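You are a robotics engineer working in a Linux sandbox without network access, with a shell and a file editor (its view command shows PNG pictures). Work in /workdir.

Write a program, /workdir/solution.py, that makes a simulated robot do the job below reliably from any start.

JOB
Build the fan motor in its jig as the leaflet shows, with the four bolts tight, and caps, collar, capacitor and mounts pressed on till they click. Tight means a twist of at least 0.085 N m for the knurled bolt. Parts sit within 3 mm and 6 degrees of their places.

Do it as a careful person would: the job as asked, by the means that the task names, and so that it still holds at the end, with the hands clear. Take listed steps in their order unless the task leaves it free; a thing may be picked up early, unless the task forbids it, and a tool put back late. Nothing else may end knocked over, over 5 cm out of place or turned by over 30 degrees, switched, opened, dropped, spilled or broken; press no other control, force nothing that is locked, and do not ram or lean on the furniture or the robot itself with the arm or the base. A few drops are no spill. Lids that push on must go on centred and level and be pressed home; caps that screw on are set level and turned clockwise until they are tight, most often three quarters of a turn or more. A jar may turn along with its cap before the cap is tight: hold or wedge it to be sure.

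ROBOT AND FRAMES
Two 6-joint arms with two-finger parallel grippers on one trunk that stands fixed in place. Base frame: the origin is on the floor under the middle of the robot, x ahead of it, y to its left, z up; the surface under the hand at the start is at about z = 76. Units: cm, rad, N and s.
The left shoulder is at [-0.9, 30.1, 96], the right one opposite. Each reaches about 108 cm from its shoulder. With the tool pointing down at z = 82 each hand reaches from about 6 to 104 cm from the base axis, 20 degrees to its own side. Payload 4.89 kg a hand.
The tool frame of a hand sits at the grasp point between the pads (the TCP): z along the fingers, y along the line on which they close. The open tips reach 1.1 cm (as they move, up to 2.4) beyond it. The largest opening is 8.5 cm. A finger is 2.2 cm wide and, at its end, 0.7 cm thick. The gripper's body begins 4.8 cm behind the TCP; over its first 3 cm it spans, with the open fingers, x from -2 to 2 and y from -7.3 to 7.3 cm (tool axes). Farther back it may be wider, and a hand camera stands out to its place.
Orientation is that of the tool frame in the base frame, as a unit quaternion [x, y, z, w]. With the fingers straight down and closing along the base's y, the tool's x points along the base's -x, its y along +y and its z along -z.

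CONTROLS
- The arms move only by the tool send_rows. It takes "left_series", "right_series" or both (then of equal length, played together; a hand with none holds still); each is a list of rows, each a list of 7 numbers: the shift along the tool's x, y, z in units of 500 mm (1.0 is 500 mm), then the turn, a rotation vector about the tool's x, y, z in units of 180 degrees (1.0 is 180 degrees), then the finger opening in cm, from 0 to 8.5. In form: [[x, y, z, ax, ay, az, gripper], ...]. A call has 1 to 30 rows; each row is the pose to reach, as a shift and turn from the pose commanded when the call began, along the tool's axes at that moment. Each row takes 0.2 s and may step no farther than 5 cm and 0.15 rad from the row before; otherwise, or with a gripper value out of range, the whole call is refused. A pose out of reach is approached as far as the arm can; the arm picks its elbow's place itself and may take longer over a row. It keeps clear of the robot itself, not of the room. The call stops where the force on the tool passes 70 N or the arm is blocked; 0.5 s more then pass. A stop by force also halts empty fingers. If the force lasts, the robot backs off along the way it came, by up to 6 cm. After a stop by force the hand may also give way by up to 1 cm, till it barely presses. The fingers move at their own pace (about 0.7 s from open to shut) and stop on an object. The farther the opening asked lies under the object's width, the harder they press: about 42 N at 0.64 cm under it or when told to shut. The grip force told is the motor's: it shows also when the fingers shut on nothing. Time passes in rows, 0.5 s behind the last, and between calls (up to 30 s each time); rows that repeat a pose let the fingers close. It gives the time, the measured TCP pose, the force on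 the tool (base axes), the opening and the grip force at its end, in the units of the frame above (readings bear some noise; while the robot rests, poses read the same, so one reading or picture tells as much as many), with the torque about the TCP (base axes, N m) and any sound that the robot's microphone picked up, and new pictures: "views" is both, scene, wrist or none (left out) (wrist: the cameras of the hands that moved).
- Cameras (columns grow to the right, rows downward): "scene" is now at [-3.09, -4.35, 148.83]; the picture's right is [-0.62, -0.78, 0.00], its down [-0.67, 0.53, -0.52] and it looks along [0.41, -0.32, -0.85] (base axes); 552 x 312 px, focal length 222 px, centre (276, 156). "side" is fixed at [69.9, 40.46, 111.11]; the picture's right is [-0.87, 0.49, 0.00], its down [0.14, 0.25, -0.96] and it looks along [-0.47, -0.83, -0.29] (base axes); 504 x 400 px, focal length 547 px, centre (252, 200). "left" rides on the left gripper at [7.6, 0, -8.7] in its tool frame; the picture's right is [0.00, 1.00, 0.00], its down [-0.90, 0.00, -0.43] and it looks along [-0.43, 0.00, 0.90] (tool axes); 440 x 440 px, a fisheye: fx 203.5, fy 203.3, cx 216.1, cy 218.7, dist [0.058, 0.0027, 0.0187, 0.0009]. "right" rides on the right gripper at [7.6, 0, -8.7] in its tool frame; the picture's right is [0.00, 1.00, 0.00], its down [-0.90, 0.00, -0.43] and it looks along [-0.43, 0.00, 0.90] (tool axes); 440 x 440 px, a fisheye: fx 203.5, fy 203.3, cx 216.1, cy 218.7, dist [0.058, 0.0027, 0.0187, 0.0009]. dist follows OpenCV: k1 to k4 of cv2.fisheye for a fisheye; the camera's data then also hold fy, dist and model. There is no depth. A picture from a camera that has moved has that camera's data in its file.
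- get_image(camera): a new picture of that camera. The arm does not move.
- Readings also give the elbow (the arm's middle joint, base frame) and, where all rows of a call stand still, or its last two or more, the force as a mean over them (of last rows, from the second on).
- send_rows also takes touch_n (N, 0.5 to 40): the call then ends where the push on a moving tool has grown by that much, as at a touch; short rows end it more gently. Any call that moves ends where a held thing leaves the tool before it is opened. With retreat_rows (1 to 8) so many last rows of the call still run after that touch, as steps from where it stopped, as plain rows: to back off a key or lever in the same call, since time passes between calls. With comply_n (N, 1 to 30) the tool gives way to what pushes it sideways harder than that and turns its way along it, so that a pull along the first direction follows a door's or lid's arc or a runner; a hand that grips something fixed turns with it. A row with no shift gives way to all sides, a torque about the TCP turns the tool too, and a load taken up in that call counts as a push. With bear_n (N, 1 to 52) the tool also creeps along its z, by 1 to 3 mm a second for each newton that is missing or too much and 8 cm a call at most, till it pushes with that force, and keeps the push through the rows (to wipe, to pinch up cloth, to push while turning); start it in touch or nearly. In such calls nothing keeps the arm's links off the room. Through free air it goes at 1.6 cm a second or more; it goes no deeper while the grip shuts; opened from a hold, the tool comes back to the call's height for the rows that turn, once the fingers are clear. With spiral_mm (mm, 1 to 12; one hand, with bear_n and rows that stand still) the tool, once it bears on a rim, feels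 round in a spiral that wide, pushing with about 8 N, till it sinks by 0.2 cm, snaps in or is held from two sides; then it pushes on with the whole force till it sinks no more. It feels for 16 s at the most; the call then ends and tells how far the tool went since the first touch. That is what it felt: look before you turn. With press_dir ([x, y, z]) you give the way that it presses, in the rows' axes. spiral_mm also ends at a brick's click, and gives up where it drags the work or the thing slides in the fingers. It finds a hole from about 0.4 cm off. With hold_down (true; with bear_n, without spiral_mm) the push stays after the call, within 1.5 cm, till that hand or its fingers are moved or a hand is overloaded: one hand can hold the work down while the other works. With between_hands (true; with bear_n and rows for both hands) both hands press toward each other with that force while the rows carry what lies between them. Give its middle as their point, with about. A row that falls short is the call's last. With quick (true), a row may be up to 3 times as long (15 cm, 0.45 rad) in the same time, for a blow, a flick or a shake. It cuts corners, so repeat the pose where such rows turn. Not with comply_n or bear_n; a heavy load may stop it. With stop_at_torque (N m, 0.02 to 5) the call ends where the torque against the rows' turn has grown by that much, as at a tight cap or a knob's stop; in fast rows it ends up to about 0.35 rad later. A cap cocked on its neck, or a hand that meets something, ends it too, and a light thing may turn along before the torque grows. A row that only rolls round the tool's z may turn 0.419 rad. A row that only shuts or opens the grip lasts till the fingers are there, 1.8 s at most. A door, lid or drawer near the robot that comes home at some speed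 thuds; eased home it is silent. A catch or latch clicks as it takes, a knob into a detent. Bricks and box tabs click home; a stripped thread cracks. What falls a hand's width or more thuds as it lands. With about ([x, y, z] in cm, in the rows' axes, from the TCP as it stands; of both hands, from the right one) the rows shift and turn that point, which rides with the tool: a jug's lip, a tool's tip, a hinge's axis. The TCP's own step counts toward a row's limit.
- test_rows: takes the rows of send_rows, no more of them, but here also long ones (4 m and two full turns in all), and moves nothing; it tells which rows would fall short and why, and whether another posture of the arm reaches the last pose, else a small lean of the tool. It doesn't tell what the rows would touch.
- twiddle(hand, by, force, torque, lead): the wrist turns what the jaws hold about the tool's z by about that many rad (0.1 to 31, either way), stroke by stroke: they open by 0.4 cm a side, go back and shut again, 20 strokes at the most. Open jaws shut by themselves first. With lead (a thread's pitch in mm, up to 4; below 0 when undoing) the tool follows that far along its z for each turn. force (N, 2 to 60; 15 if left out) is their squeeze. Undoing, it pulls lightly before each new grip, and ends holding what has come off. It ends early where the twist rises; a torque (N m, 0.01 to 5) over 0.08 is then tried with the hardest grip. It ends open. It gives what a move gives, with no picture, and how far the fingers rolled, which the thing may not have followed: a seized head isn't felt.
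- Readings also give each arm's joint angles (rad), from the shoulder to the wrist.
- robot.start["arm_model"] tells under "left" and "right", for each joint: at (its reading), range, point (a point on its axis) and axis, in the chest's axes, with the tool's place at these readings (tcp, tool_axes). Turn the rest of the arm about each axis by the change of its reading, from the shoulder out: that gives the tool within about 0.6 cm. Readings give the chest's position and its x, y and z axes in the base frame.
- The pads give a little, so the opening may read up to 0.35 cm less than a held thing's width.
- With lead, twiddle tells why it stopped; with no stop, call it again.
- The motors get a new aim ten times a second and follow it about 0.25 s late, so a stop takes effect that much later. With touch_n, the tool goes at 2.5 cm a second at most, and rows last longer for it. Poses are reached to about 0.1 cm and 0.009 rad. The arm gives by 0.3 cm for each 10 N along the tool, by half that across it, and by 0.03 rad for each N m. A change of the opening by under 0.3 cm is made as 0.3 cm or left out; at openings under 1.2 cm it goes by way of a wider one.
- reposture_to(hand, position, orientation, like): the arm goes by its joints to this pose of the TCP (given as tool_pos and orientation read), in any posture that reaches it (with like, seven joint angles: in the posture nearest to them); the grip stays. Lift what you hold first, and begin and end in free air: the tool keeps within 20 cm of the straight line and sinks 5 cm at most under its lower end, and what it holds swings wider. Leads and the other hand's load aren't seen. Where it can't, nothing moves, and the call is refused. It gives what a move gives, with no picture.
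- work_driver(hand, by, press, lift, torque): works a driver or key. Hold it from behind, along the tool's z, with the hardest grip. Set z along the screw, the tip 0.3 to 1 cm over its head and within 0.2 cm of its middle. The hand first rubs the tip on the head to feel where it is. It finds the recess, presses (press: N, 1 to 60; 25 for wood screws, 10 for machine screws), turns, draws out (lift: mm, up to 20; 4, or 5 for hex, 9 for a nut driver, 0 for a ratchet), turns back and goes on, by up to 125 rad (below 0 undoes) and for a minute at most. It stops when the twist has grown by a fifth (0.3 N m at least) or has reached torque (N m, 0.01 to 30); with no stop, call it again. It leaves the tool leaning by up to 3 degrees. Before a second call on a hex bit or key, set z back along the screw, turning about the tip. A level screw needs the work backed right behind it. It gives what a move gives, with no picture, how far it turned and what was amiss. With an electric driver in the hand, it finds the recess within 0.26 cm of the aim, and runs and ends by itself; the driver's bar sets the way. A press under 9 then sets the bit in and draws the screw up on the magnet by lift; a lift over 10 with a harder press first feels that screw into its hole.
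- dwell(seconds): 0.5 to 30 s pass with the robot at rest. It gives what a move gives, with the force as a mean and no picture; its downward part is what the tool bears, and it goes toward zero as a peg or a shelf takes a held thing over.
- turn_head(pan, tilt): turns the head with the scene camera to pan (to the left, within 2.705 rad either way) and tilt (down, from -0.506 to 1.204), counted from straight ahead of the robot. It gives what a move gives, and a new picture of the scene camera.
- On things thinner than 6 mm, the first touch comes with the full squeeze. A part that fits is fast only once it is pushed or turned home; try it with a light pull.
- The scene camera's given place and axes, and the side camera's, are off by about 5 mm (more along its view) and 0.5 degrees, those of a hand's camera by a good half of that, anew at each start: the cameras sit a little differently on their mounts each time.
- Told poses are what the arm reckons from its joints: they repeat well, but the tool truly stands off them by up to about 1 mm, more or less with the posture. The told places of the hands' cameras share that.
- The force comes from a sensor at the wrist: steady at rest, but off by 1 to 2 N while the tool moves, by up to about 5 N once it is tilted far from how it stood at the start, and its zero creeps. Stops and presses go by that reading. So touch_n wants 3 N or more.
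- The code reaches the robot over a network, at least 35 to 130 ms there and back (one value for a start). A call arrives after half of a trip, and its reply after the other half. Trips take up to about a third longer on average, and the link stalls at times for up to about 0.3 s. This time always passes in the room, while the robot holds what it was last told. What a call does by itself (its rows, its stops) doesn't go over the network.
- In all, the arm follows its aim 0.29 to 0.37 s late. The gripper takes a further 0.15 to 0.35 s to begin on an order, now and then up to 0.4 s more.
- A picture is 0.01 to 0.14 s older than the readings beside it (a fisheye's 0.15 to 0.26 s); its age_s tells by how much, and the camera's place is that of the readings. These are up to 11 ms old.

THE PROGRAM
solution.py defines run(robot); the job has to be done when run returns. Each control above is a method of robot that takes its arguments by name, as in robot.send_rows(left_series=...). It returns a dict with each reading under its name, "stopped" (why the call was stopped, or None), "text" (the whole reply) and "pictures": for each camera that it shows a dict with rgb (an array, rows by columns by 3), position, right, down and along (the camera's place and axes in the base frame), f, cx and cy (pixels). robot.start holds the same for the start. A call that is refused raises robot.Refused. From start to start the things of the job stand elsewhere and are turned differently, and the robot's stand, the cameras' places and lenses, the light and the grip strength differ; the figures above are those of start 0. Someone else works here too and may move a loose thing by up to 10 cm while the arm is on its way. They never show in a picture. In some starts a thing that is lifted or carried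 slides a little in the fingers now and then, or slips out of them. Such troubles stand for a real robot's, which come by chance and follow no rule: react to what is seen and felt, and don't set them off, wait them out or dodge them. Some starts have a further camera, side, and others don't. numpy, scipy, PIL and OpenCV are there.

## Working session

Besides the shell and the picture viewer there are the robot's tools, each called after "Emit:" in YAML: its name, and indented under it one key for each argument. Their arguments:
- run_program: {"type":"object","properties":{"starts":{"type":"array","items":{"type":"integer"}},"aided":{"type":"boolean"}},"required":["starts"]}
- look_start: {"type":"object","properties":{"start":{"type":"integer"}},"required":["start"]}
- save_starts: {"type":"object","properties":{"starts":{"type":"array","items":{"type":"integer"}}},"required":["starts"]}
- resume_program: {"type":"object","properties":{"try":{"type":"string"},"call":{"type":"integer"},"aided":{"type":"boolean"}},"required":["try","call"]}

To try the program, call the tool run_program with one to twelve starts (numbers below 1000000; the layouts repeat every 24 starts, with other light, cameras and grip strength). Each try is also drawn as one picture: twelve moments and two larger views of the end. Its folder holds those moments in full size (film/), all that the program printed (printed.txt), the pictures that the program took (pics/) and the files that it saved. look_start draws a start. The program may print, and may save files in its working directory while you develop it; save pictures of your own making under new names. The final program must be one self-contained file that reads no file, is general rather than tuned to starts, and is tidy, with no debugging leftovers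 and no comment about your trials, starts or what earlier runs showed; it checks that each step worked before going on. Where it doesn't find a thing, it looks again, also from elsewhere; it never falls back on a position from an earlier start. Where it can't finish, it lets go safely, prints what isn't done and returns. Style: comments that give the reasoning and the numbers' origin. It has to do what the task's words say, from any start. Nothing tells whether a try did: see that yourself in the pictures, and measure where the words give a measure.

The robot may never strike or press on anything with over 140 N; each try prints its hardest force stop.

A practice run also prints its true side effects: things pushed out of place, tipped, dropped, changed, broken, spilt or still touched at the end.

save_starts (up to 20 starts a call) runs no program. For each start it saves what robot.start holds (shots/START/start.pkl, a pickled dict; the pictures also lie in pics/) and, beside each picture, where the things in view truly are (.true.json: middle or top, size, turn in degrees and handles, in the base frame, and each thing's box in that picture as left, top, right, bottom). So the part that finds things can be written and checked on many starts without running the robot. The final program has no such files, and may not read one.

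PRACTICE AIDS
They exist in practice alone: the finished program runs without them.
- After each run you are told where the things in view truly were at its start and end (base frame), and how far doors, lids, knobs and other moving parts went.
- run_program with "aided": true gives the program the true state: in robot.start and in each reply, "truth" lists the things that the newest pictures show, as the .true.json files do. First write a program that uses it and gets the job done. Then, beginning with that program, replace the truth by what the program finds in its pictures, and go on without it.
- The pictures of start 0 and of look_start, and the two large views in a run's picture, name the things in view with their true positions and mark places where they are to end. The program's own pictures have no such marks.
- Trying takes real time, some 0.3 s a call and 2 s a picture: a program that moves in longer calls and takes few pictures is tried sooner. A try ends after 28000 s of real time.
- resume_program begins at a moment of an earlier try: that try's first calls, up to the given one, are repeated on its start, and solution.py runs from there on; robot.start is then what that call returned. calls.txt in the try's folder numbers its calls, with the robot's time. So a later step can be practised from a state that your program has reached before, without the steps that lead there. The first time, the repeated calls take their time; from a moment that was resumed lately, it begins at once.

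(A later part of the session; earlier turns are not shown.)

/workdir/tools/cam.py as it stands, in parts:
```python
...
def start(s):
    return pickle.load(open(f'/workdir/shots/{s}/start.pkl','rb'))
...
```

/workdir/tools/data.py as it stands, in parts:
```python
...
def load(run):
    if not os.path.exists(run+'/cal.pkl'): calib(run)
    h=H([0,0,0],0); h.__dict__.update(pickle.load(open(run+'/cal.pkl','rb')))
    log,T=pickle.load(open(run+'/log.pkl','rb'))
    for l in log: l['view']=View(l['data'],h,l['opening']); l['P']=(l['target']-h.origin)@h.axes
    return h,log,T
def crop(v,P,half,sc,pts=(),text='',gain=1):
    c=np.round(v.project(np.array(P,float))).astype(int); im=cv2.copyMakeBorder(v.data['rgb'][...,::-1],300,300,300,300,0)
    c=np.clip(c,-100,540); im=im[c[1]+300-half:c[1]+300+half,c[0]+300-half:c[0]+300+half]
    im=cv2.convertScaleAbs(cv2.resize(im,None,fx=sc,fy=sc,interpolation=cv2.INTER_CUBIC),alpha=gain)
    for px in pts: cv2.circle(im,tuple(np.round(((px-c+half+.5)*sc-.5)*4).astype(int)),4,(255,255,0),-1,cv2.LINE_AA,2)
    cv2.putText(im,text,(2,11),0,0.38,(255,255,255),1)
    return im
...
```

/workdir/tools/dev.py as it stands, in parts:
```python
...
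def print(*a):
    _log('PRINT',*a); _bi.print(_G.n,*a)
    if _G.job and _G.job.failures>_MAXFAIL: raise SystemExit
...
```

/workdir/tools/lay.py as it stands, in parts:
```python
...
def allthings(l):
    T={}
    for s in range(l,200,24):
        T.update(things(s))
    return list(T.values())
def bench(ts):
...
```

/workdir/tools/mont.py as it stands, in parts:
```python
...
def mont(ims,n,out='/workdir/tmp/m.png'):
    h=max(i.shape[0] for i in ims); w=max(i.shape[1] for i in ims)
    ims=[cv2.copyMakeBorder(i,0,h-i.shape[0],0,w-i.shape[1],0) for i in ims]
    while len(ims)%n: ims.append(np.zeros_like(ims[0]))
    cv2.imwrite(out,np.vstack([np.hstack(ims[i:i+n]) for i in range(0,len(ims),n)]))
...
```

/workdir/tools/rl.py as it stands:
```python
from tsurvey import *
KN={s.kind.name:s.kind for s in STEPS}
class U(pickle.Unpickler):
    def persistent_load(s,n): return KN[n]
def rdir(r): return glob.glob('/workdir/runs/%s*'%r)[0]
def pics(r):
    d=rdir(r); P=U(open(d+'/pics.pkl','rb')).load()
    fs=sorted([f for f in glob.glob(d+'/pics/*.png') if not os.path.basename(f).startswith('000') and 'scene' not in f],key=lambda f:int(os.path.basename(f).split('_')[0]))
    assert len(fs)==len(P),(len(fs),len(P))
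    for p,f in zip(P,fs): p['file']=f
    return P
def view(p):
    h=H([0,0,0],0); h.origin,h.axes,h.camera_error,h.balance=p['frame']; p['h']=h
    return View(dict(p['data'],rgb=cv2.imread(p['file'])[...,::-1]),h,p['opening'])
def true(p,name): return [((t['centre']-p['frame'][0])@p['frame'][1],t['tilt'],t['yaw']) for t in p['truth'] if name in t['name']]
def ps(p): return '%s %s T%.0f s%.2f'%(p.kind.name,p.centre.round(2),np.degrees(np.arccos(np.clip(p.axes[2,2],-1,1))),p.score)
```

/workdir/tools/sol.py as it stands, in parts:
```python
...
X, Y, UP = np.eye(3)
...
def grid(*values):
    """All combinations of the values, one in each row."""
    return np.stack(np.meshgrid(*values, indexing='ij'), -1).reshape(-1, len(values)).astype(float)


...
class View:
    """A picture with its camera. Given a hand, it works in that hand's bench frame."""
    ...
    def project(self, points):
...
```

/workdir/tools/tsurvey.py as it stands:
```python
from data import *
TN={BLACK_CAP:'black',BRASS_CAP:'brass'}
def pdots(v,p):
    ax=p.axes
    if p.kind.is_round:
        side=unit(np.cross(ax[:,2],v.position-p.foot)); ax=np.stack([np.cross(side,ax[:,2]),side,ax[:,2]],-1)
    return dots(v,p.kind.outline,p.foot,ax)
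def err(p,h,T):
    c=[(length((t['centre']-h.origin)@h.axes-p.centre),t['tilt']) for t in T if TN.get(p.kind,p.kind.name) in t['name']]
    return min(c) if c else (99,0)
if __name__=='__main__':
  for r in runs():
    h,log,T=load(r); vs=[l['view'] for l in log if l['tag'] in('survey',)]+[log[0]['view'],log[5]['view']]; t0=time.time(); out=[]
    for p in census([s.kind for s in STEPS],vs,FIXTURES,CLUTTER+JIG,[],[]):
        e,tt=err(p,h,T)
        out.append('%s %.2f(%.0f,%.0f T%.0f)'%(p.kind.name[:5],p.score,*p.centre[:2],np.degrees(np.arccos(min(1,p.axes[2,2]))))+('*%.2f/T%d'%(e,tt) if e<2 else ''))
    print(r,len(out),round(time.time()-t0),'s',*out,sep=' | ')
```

Emit:
run_program:
  starts: [25,45,14,0]
  aided: true

```text
start 25: the program ran to its end; ended at 923 s after 405 calls; force stops 0; side effects: none; picture: runs/028_start25/film.png
truly, at the start (base frame, cm): sleeve bearing middle [57.3, 5.0, 77.9], turned 46.0 degrees; felt ring middle [50.6, 7.4, 78.3], turned -45.0 degrees; stator middle [41.8, 30.4, 77.7], turned 85.0 degrees; rotor middle [53.0, 29.7, 83.5], turned -75.0 degrees; nylon spacer middle [42.1, 10.8, 77.7], turned 140.0 degrees; fibre washer middle [53.0, 0.0, 78.1], turned -45.0 degrees; front bracket middle [85.5, -1.7, 78.1], turned -99.0 degrees; sleeve bearing middle [45.0, -0.6, 77.9], turned 78.0 degrees; felt ring middle [46.3, 11.7, 78.3], turned -45.0 degrees; black bearing cap middle [56.4, -9.5, 77.7], turned 131.0 degrees; knurled bolt middle [77.6, -19.2, 80.3], turned -45.0 degrees; knurled bolt middle [80.8, -16.1, 80.3], turned -45.0 degrees; knurled bolt middle [84.0, -12.9, 80.3], turned -45.0 degrees; knurled bolt middle [87.2, -9.7, 80.3], turned -45.0 degrees; brass bearing cap middle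 [61.1, -17.9, 77.5], turned -52.0 degrees; shaft collar middle [76.0, -8.9, 77.6], turned -177.0 degrees
truly, at the end (base frame, cm): sleeve bearing middle [65.4, 4.6, 79.9], turned -13.0 degrees; felt ring middle [65.4, 4.6, 80.1], turned -74.0 degrees; stator middle [65.4, 4.6, 82.4], turned -45.0 degrees; rotor middle [65.4, 4.6, 83.9], turned -135.0 degrees; nylon spacer middle [65.4, 4.6, 84.2], turned 155.0 degrees; fibre washer middle [65.4, 4.6, 84.8], turned -60.0 degrees; front bracket middle [65.4, 4.6, 84.4], turned -46.0 degrees; sleeve bearing middle [65.4, 4.6, 86.1], turned 49.0 degrees; felt ring middle [65.5, 4.6, 86.3], turned -69.0 degrees; black bearing cap middle [65.4, 4.6, 80.3], turned 101.0 degrees; knurled bolt middle [77.6, -19.2, 80.3], turned -45.0 degrees; knurled bolt middle [80.8, -16.1, 80.3], turned -45.0 degrees; knurled bolt middle [84.0, -12.9, 80.3], turned -45.0 degrees; knurled bolt middle [87.2, -9.7, 80.3], turned -45.0 degrees; brass bearing cap middle [65.4, 4.6, 86.5], turned -90.0 degrees; shaft collar middle [65.4, 4.6, 87.5], turned -146.0 degrees
122 Trying again: the fingers met something on their way to the stator.
268 Trying again: the sleeve bearing is loose or too high (3.09 cm).
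358 Trying again: out of reach.
366 Trying again: out of reach.
375 Trying again: out of reach.
397 Trying again: out of reach.
405 Trying again: out of reach.

start 45: the program ran to its end; ended at 1017 s after 481 calls; force stops 0; side effects: none; picture: runs/028_start45/film.png
truly, at the start (base frame, cm): sleeve bearing middle [65.5, 20.2, 77.9], turned -72.0 degrees; felt ring middle [61.2, 18.1, 78.3], turned -45.0 degrees; stator middle [70.0, 26.0, 78.9], turned 44.0 degrees; rotor middle [75.0, 43.9, 77.6], turned 129.0 degrees; nylon spacer middle [53.5, 12.2, 77.7], turned -159.0 degrees; fibre washer middle [63.6, 10.6, 78.1], turned -45.0 degrees; front bracket middle [90.9, 5.9, 78.7], turned -126.0 degrees; sleeve bearing middle [58.5, 28.0, 77.9], turned -89.0 degrees; felt ring middle [56.9, 22.3, 78.3], turned -45.0 degrees; black bearing cap middle [42.6, 23.5, 77.3], turned 50.0 degrees; knurled bolt middle [88.2, -8.6, 80.3], turned -45.0 degrees; knurled bolt middle [91.4, -5.4, 80.3], turned -45.0 degrees; knurled bolt middle [94.6, -2.3, 80.3], turned -45.0 degrees; knurled bolt middle [97.8, 0.9, 80.3], turned -45.0 degrees; brass bearing cap middle [71.3, -3.7, 77.7], turned 180.0 degrees; shaft collar middle [74.7, -9.0, 77.6], turned -43.0 degrees
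truly, at the end (base frame, cm): sleeve bearing middle [76.1, 15.2, 79.9], turned -57.0 degrees; felt ring middle [76.1, 15.2, 80.1], turned -46.0 degrees; stator middle [76.0, 15.2, 82.4], turned -45.0 degrees; rotor middle [76.0, 15.2, 83.9], turned -8.0 degrees; nylon spacer middle [76.1, 15.2, 84.2], turned -153.0 degrees; fibre washer middle [76.1, 15.2, 84.8], turned -24.0 degrees; front bracket middle [76.0, 15.1, 84.4], turned 135.0 degrees; sleeve bearing middle [76.1, 15.2, 86.1], turned -85.0 degrees; felt ring middle [76.0, 15.1, 86.3], turned -28.0 degrees; black bearing cap middle [76.0, 15.2, 80.3], turned 36.0 degrees; knurled bolt middle [88.2, -8.6, 80.3], turned -45.0 degrees; knurled bolt middle [91.4, -5.5, 80.3], turned -45.0 degrees; knurled bolt middle [94.6, -2.3, 80.3], turned -45.0 degrees; knurled bolt middle [97.8, 0.9, 80.3], turned -45.0 degrees; brass bearing cap middle [76.0, 15.1, 86.5], turned 149.0 degrees; shaft collar middle [76.0, 15.2, 87.5], turned -21.0 degrees
147 Trying again: the fingers met something on their way to the stator.
157 Trying again: the fingers met something on their way to the stator.
185 Trying again: the rotor has moved.
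379 Trying again: the rubber mount has been moved.
481 The fan motor is built.

start 14: the program ran to its end; ended at 847 s after 385 calls; force stops 1, the hardest at 70 N; side effects: none; picture: runs/028_start14/film.png
truly, at the start (base frame, cm): sleeve bearing middle [69.3, -7.1, 77.9], turned -39.0 degrees; felt ring middle [76.0, 14.5, 78.3], turned -90.0 degrees; stator middle [93.2, 25.9, 78.9], turned 91.0 degrees; rotor middle [87.0, 31.7, 82.3], turned 85.0 degrees; nylon spacer middle [67.6, 26.1, 77.7], turned -110.0 degrees; fibre washer middle [72.5, 7.5, 78.1], turned -90.0 degrees; front bracket middle [91.8, -11.9, 78.7], turned -92.0 degrees; sleeve bearing middle [69.3, 8.9, 77.9], turned 149.0 degrees; felt ring middle [76.0, 20.5, 78.3], turned -90.0 degrees; black bearing cap middle [73.6, 29.2, 77.7], turned -13.0 degrees; knurled bolt middle [76.2, -23.5, 80.3], turned -90.0 degrees; knurled bolt middle [80.7, -23.5, 80.3], turned -90.0 degrees; knurled bolt middle [85.2, -23.5, 80.3], turned -90.0 degrees; knurled bolt middle [89.7, -23.5, 80.3], turned -90.0 degrees; brass bearing cap middle [68.5, 15.7, 77.7], turned 31.0 degrees; shaft collar middle [80.5, -17.0, 77.6], turned -15.0 degrees
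truly, at the end (base frame, cm): sleeve bearing middle [84.5, 2.0, 86.1], turned 9.0 degrees; felt ring middle [84.5, 1.9, 80.1], turned -104.0 degrees; stator middle [84.5, 1.9, 82.4], turned 90.0 degrees; rotor middle [84.5, 2.0, 83.9], turned 87.0 degrees; nylon spacer middle [84.5, 1.9, 84.2], turned 177.0 degrees; fibre washer middle [84.5, 2.0, 84.8], turned -72.0 degrees; front bracket middle [84.5, 2.0, 84.4], turned 0.0 degrees; sleeve bearing middle [84.5, 1.9, 79.9], turned 119.0 degrees; felt ring middle [84.5, 2.0, 86.3], turned -134.0 degrees; black bearing cap middle [84.5, 2.0, 80.3], turned -43.0 degrees; knurled bolt middle [76.3, -23.5, 80.3], turned -90.0 degrees; knurled bolt middle [80.8, -23.5, 80.3], turned -90.0 degrees; knurled bolt middle [85.3, -23.5, 80.3], turned -90.0 degrees; knurled bolt middle [89.8, -23.5, 80.3], turned -90.0 degrees; brass bearing cap middle [84.5, 2.0, 86.5], turned 61.0 degrees; shaft collar middle [84.5, 2.0, 87.5], turned 33.0 degrees
40 Going on without the right hand: stopped in row 5 (right hand): the force on the tool passed its limit at 70 N (the readings are from after the stop); the commanded pose is now the measured one.
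385 The fan motor is built.

start 0: the program ran to its end; ended at 819 s after 407 calls; force stops 0; side effects: none; picture: runs/028_start0/film.png
truly, at the start (base frame, cm): sleeve bearing middle [24.9, -24.0, 76.7], turned 131.0 degrees; felt ring middle [36.0, -25.5, 78.3], turned -90.0 degrees; stator middle [48.5, -4.5, 77.7], turned 5.0 degrees; rotor middle [49.0, -22.9, 83.5], turned -90.0 degrees; nylon spacer middle [36.6, -15.3, 77.7], turned -151.0 degrees; fibre washer middle [32.5, -32.5, 78.1], turned -90.0 degrees; front bracket middle [51.1, -49.8, 78.7], turned -158.0 degrees; sleeve bearing middle [27.1, -11.9, 77.9], turned -159.0 degrees; felt ring middle [36.0, -19.5, 78.3], turned -90.0 degrees; black bearing cap middle [37.3, -31.0, 77.7], turned -162.0 degrees; knurled bolt middle [36.2, -63.5, 80.3], turned -90.0 degrees; knurled bolt middle [40.7, -63.5, 80.3], turned -90.0 degrees; knurled bolt middle [45.2, -63.5, 80.3], turned -90.0 degrees; knurled bolt middle [49.7, -63.5, 80.3], turned -90.0 degrees; brass bearing cap middle [27.4, -50.5, 77.7], turned -109.0 degrees; shaft collar middle [43.2, -25.0, 77.6], turned -137.0 degrees
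truly, at the end (base frame, cm): sleeve bearing middle [44.6, -38.0, 79.9], turned 86.0 degrees; felt ring middle [44.5, -38.0, 80.1], turned -136.0 degrees; stator middle [44.5, -38.0, 82.4], turned 0.0 degrees; rotor middle [44.5, -38.0, 83.9], turned -61.0 degrees; nylon spacer middle [44.5, -38.0, 84.2], turned 142.0 degrees; fibre washer middle [44.5, -38.0, 84.8], turned -49.0 degrees; front bracket middle [44.4, -38.1, 84.4], turned 90.0 degrees; sleeve bearing middle [44.5, -38.0, 86.1], turned 128.0 degrees; felt ring middle [44.4, -38.1, 86.3], turned -80.0 degrees; black bearing cap middle [44.5, -38.0, 80.3], turned 168.0 degrees; knurled bolt middle [36.2, -63.5, 80.3], turned -90.0 degrees; knurled bolt middle [40.7, -63.5, 80.3], turned -90.0 degrees; knurled bolt middle [45.2, -63.5, 80.3], turned -90.0 degrees; knurled bolt middle [49.7, -63.5, 80.3], turned -90.0 degrees; brass bearing cap middle [44.4, -38.1, 86.5], turned -170.0 degrees; shaft collar middle [44.5, -38.0, 87.5], turned -148.0 degrees
218 Trying again: the sleeve bearing is loose or too high (3.34 cm).
407 The fan motor is built.
```

```bash
cd /workdir; for d in runs/028_*; do echo $d; grep -E "END|FRAME" $d/log.txt; grep STEP $d/log.txt | tail -1; done
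```

```text
runs/028_start0
30 72 FRAME right [ 44.49 -38.01  77.2 ] 0.06 [ 0.31  0.07 -0.09  0.17 -0.09  0.09]
407 819 END real 2180 cpu 65
382 775 STEP 18 rubber mount real 2076 cpu 64
runs/028_start14
40 121 FRAME left [84.42  1.92 77.14] 0.29 [ 0.17 -0.12  0.19  0.21 -0.16 -0.1 ]
385 847 END real 1756 cpu 75
360 797 STEP 18 rubber mount real 1636 cpu 74
runs/028_start25
50 144 FRAME right [65.38  4.62 77.15] 45.04 [ 0.21  0.06 -0.22  0.24 -0.02  0.04]
50 144 FRAME left [65.31  4.59 77.21] 45.23 [ 0.26 -0.04  0.46  0.46  0.04 -0.03]
405 923 END real 1773 cpu 112
350 769 STEP 16 capacitor real 1629 cpu 84
runs/028_start45
59 162 FRAME left [76.05 15.26 77.27] 45.31 [ 0.02 -0.24  0.    0.12 -0.06 -0.1 ]
59 162 FRAME right [76.   15.25 77.14] 45.07 [ 0.15  0.51  0.02  0.28 -0.23 -0.1 ]
481 1017 END real 2184 cpu 131
458 974 STEP 18 rubber mount real 2095 cpu 129
```

```bash
cd /workdir && L(){ awk -v a=$2 -v b=$3 '$1>=a && $1<=b' runs/$1/log.txt | cut -c1-${4:-260}; }; echo S14; L 028_start14 0 42 400; sed -n 28,42p runs/028_start14/calls.txt; echo S25; L 028_start25 112 140; L 028_start25 245 275;  L 028_start25 350 370 400
```

```text
S14
22 73  exam capacitor [-17.56  -0.83   1.2 ] T90 s0.89 
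22 73 STOCK 19 / 19 stato(9,24 T0 1.17) | front(7,-14 T0 0.97) | rotor(2,30 T0 0.93) | black(-11,27 T0 1.29) | brass(-16,14 T0 1.19) | bolt(-8,-25 T0 1.08) | bolt(-4,-25 T0 1.08) | bolt(1,-25 T0 1.13) | bolt(5,-25 T0 1.00) | felt (-9,13 T0 1.31) | felt (-9,19 T0 1.33) | colla(-4,-19 T0 1.35) | rubbe(-13,-23 T0 1.23) | rubbe(-17,-21 T0 1.25) | sleev(-15,7 T0 1.12) | sleev(-15,-9 T0 1.15) | nylon(-1
37 110    touch True tips [ 0.   -0.01  2.51] [0.2 0.1 1.2]
40 121     send_rows {} stops so far: 1, the hardest at 70 N stopped in row 5 (right hand): the force on the tool passed its limit at 70 N (the readings are from after the stop); the commanded pose is now the measured one
40 121 PRINT Going on without the right hand: stopped in row 5 (right hand): the force on the tool passed its limit at 70 N (the readings are from after the stop); the commanded pose is now the measured one.
40 121 FRAME left [84.42  1.92 77.14] 0.29 [ 0.17 -0.12  0.19  0.21 -0.16 -0.1 ]
40 121 STEP 0 sleeve bearing real 155 cpu 29
41 123     send_rows {} stops so far: 1, the hardest at 70 N
42 129     send_rows {} stops so far: 1, the hardest at 70 N
28 91.9 s send_rows
29 92.1 s get_image
30 96.3 s send_rows
31 96.5 s get_image
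32 100.2 s send_rows
33 100.3 s get_image
34 102.4 s send_rows
35 102.6 s get_image
36 107.4 s send_rows
37 109.7 s send_rows
38 111.9 s send_rows
39 119.3 s send_rows
40 120.8 s send_rows
41 122.7 s send_rows
42 128.9 s send_rows
S25
112 262 STEP 3 stator real 422 cpu 46
117 274  exam stator [ 1.52 34.89  0.5 ] T0 s1.26 TRUE[0.06 0.01 0.05] T0
117 274  pick right c0.0 L0/0 op1.0 held [0.  0.  0.6] to [0.  0.  3.5] T0
121 280    touch True tips [ 1.55 34.94  1.48] [0.21 0.07 1.9 ]
122 281 PRINT Trying again: the fingers met something on their way to the stator.
127 290  exam stator [ 1.53 34.87  0.5 ] T0 s1.25 TRUE[0.05 0.03 0.05] T0
127 290  pick right c0.3 L0/0 op1.0 held [0. 0. 1.] to [0.  0.  3.5] T0
134 308    w 6.21 35.0 miss [0.04 0.   0.01]
137 318    inhand TRUE[-0.01 -0.06  0.05] T1 w 6.21
138 321    touch True foot [-0.07  0.03  3.53] [ 0.57 -0.14 -4.8 ]
249 553    w 1.49 32.5 miss [-0.04  0.   -0.05]
251 557    inhand TRUE[ 0.03 -0.03  0.02] T0 w 1.49
252 559    touch True foot [-0.03  0.   12.82] [ 0.28 -0.   -0.6 ]
253 577     send_rows {'bear_n': 10, 'spiral_mm': 3} the right tool went since the first touch: [0.19, -0.07, -0.44]
253 577    bear (10, 3) [ 0.11 -0.12 13.15] [ 0.07 -0.03  7.5 ] 1.49
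255 579    touch True foot [ 0.08 -0.16 12.35] [ 0.42 -0.    0.4 ]
259 585    touch True tips [-0.01 -0.03 13.75] [0.35 0.07 0.8 ]
260 587    bear (20,) [ 0.12 -0.01 13.65] [-0.15  0.02 16.49] 1.0
261 590    bear (30,) [ 0.19 -0.05 13.01] [-0.48  0.28 25.59] 0.43
262 592    bear (30,) [ 0.18 -0.   13.01] [-0.72  0.04 30.22] 0.43
263 595    bear (40,) [ 0.21 -0.05 12.97] [-0.69  0.43 37.99] 0.49
264 597    bear (50,) [ 0.24 -0.03 12.73] [-0.14  0.01 47.65] 0.73
265 599    bear (50,) [ 0.19 -0.03 12.71] [ 0.32 -0.11 49.98] 0.73
266 602    bear (52,) [ 0.18 -0.03 12.69] [ 0.51 -0.   51.73] 0.76
267 603     send_rows {} stopped in row 3 (right hand): the held thing left the tool; the commanded pose is now the measured one
268 604 PRINT Trying again: the sleeve bearing is loose or too high (3.09 cm).
270 608    touch True tips [ 0.03 -0.01 12.74] [ 0.14 -0.28  1.1 ]
271 610    bear (20,) [ 0.15 -0.07 12.71] [-0.01  0.1  17.07] 0.81
272 613    bear (30,) [ 0.15 -0.08 11.36] [-0.26  0.08 21.98] 0.81
273 615    bear (30,) [ 0.16 -0.06 10.05] [-0.4  -0.05 22.03] 0.81
274 617    bear (30,) [ 0.1  -0.02  9.57] [-0.21  0.21 27.01] 0.84
275 619 STEP 9 bolt real 1301 cpu 70
275 619 STEP 10 bolt real 1301 cpu 70
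275 619 STEP 11 bolt real 1301 cpu 70
275 619 STEP 12 bolt real 1301 cpu 70
275 619 STEP 13 felt ring real 1301 cpu 70
350 769 STEP 16 capacitor real 1629 cpu 84
357 783  exam capacitor [-11.6   26.51   1.2 ] T90 s1.24 
357 783  pick right c3.0 L53/38 op1.0 held [-1.    0.    1.01] to [ 5.2 14.   0. ] T0
358 790     send_rows {} right hand out of reach, approached as far as the arm can: row 7 (row 7: the arm would meet the other arm; short by 1.2 cm and 0.14 rad)
358 790 PRINT Trying again: out of reach.
365 806  exam capacitor [-11.59  26.5    1.2 ] T90 s1.21 
365 806  pick right c3.1 L53/38 op1.0 held [-1.    0.    1.01] to [ 5.2 14.   0. ] T0
366 814     send_rows {} right hand out of reach, approached as far as the arm can: row 19 (row 19: the arm would meet the other arm; short by 0.1 cm and 0.07 rad)
366 814 PRINT Trying again: out of reach.
```

View /workdir/runs/028_start14/film.png

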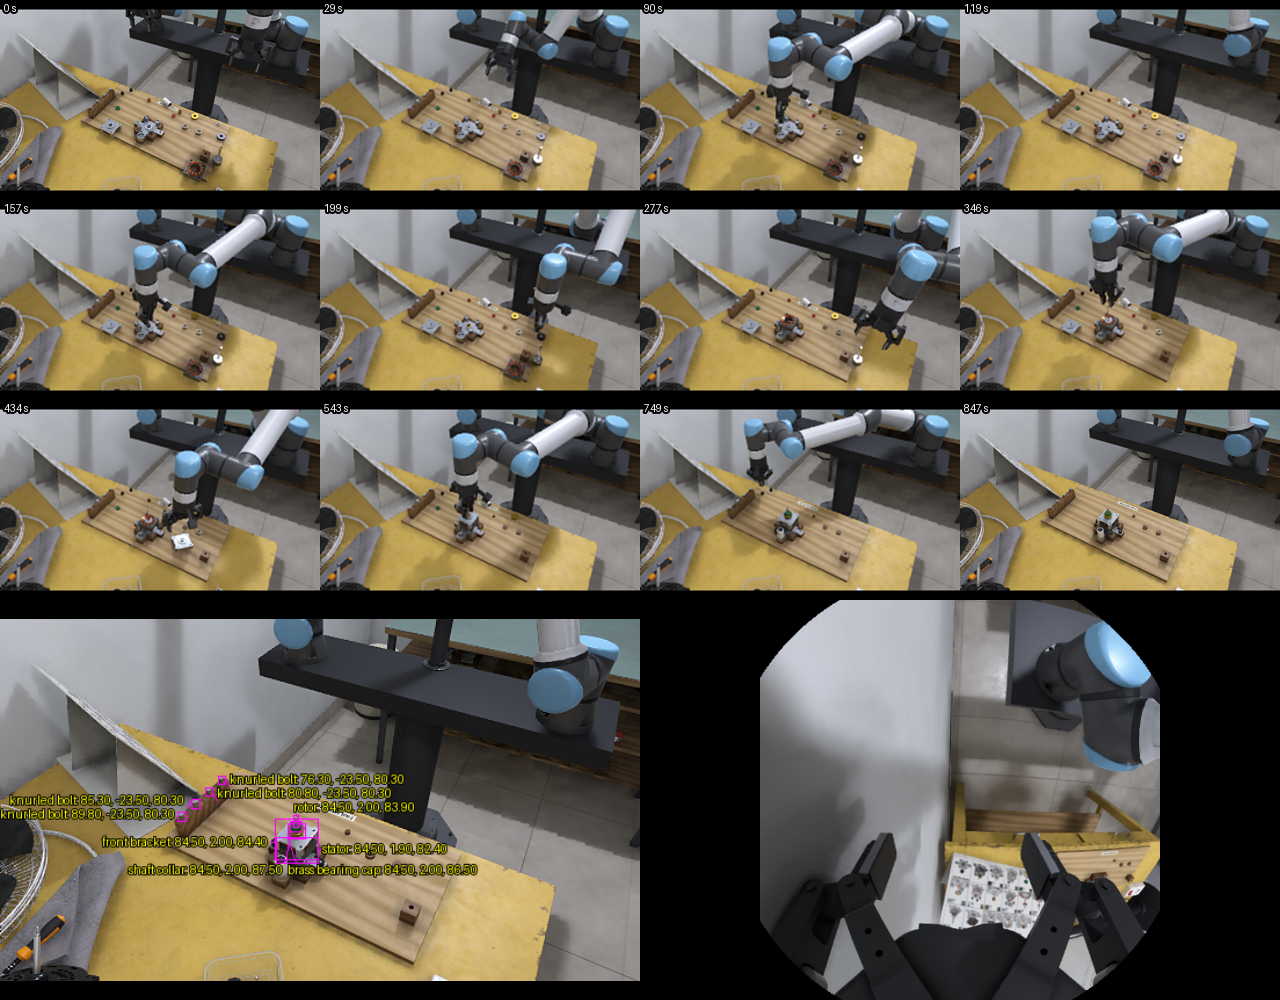

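```bash
cd /workdir && cat > tools/L <<'E'
#!/bin/bash
awk -v a=$2 -v b=$3 '$1>=a && $1<=b' /workdir/runs/$1/log.txt | grep -v "^[0-9]* [0-9]* *send_rows {} stops so far: [0-9]*, the hardest at [0-9]* N$" | cut -c1-${4:-220}
E
chmod +x tools/L; tools/L 028_start45 138 200; cat > tmp/t1.py <<'E'
from rl import *
ims=[]
for r,a,b in (('028_start25',114,131),('028_start45',140,166)):
    for p in pics(r):
        if a<=p['n']<=b:
            v=view(p); t=true(p,'stator')[0]
            if abs(p['opening']-7)<0.6 or p['n']<a+3: ims.append(crop(v,t[0]+UP,100,1.5,text='%d %.2f'%(p['n'],p['opening'])))
for r in ('028_start45','028_start14'):
    im=cv2.imread(rdir(r)+'/film.png')[600:,760:1160]; ims.append(cv2.resize(im,(300,300)))
mont(ims,4)
E
./py tmp/t1.py
```

```text
142 306  exam stator [ 3.47 11.9   1.7 ] T0 s1.21 TRUE[-0.02  0.03 -0.07] T0
142 306  pick left c0.0 L0/0 op1.0 held [0.  0.  0.6] to [0.  0.  3.5] T0
146 312    touch True tips [ 3.48 11.93  2.68] [0.   0.14 1.5 ]
147 313 PRINT Trying again: the fingers met something on their way to the stator.
152 322  exam stator [ 3.49 11.9   1.7 ] T0 s1.19 TRUE[-0.04  0.03 -0.07] T0
152 322  pick left c0.2 L0/0 op1.0 held [0.   0.   0.75] to [0.  0.  3.5] T0
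156 329    touch True tips [ 3.4  11.92  2.68] [-0.21 -0.35  1.1 ]
157 330 PRINT Trying again: the fingers met something on their way to the stator.
162 339  exam stator [ 3.48 11.89  1.7 ] T0 s1.19 TRUE[-0.03  0.04 -0.07] T0
162 339  pick left c0.4 L0/0 op1.0 held [0.  0.  0.6] to [0.  0.  3.5] T0
168 351    w 6.21 33.0 miss [0.07 0.   0.  ]
170 355    inhand TRUE[-0.08  0.01 -0.07] T0 w 6.21
171 358    touch True foot [ 0.07 -0.03  3.53] [ 0.49 -0.21 -5.1 ]
175 365    touch True tips [-0.03  0.01  6.88] [0.07 0.21 0.4 ]
176 366 STEP 4 rotor real 543 cpu 70
183 379  exam rotor [19.66 20.93  0.5 ] T90 s0.95 TRUE[-0.04 -0.04 -0.17] T92
183 379  pick left c3.2 L23/68 op1.0 held [-4.32  0.    1.21] to [ 2. 25.  0.] T0
185 389 PRINT Trying again: the rotor has moved.
192 401  exam rotor [19.67 20.93  0.5 ] T90 s0.96 TRUE[-0.05 -0.05 -0.17] T92
192 401  pick left c3.6 L23/68 op1.0 held [4.94 0.   1.25] to [ 2. 25.  0.] T0
198 420    w 3.31 30.6 miss [ 0.04  0.   -0.05]
200 426    inhand TRUE[-0.01 -0.07 -0.02] T3 w 3.31
```

View /workdir/tmp/m.png

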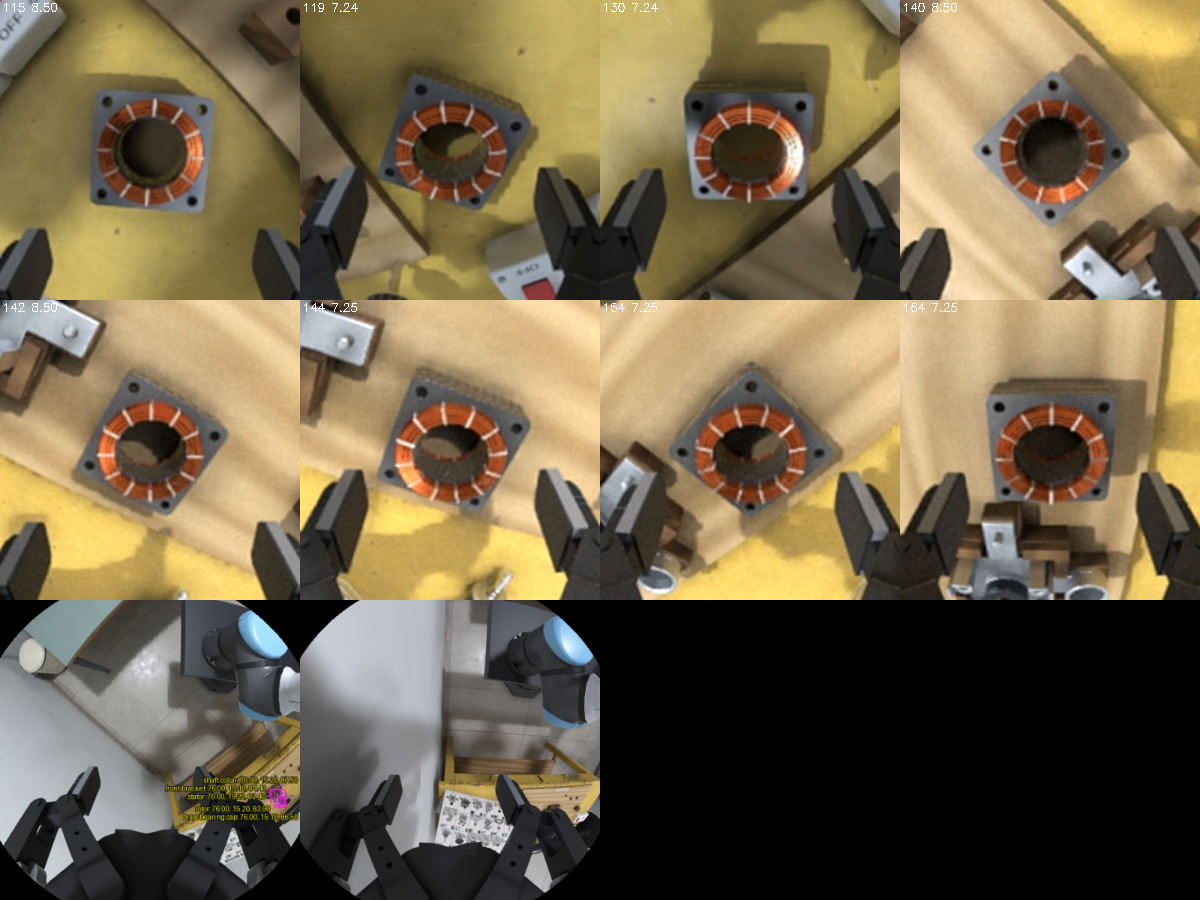

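```bash
cd /workdir && cat > tmp/t1.py <<'E'
from rl import *
ims=[]
for s,cams in ((14,('scene','right')),(0,('scene','right')),(7,('scene','left')),(19,('left','right'))):
    st=pickle.load(open('shots/%d/start.pkl'%s,'rb')); o,yaw=lay.bench(lay.allthings(s)); print(s,st['left_tool_pos'],st['right_tool_pos'])
    for c in cams:
        v=View(st['pictures'][c],H(o,yaw)); im=np.ascontiguousarray(v.data['rgb'][...,::-1])
        for y,col in ((-75,(0,0,255)),(-80,(0,255,0)),(-85,(255,0,0))):
            for z in (-1.2,-77.2):
                for px in v.project(grid(np.arange(-80 if z<-5 else -20,-20 if z<-5 else 60,4),(y,),(z,))): cv2.circle(im,tuple(np.round(px).astype(int)),1,col,-1)
        ims.append(im)
mont([ims[i] for i in (0,2,4,1,3,5)],3)
E
./py tmp/t1.py
```

```text
14 [61.15, 28.58, 104.56] [52.08, -20.81, 104.14]
0 [56.02, -2.56, 107.59] [30.59, -77.86, 107.18]
7 [54.77, 11.84, 107.77] [56.69, -36.42, 102.95]
19 [55.33, 27.27, 109.82] [53.0, -30.78, 106.04]
```

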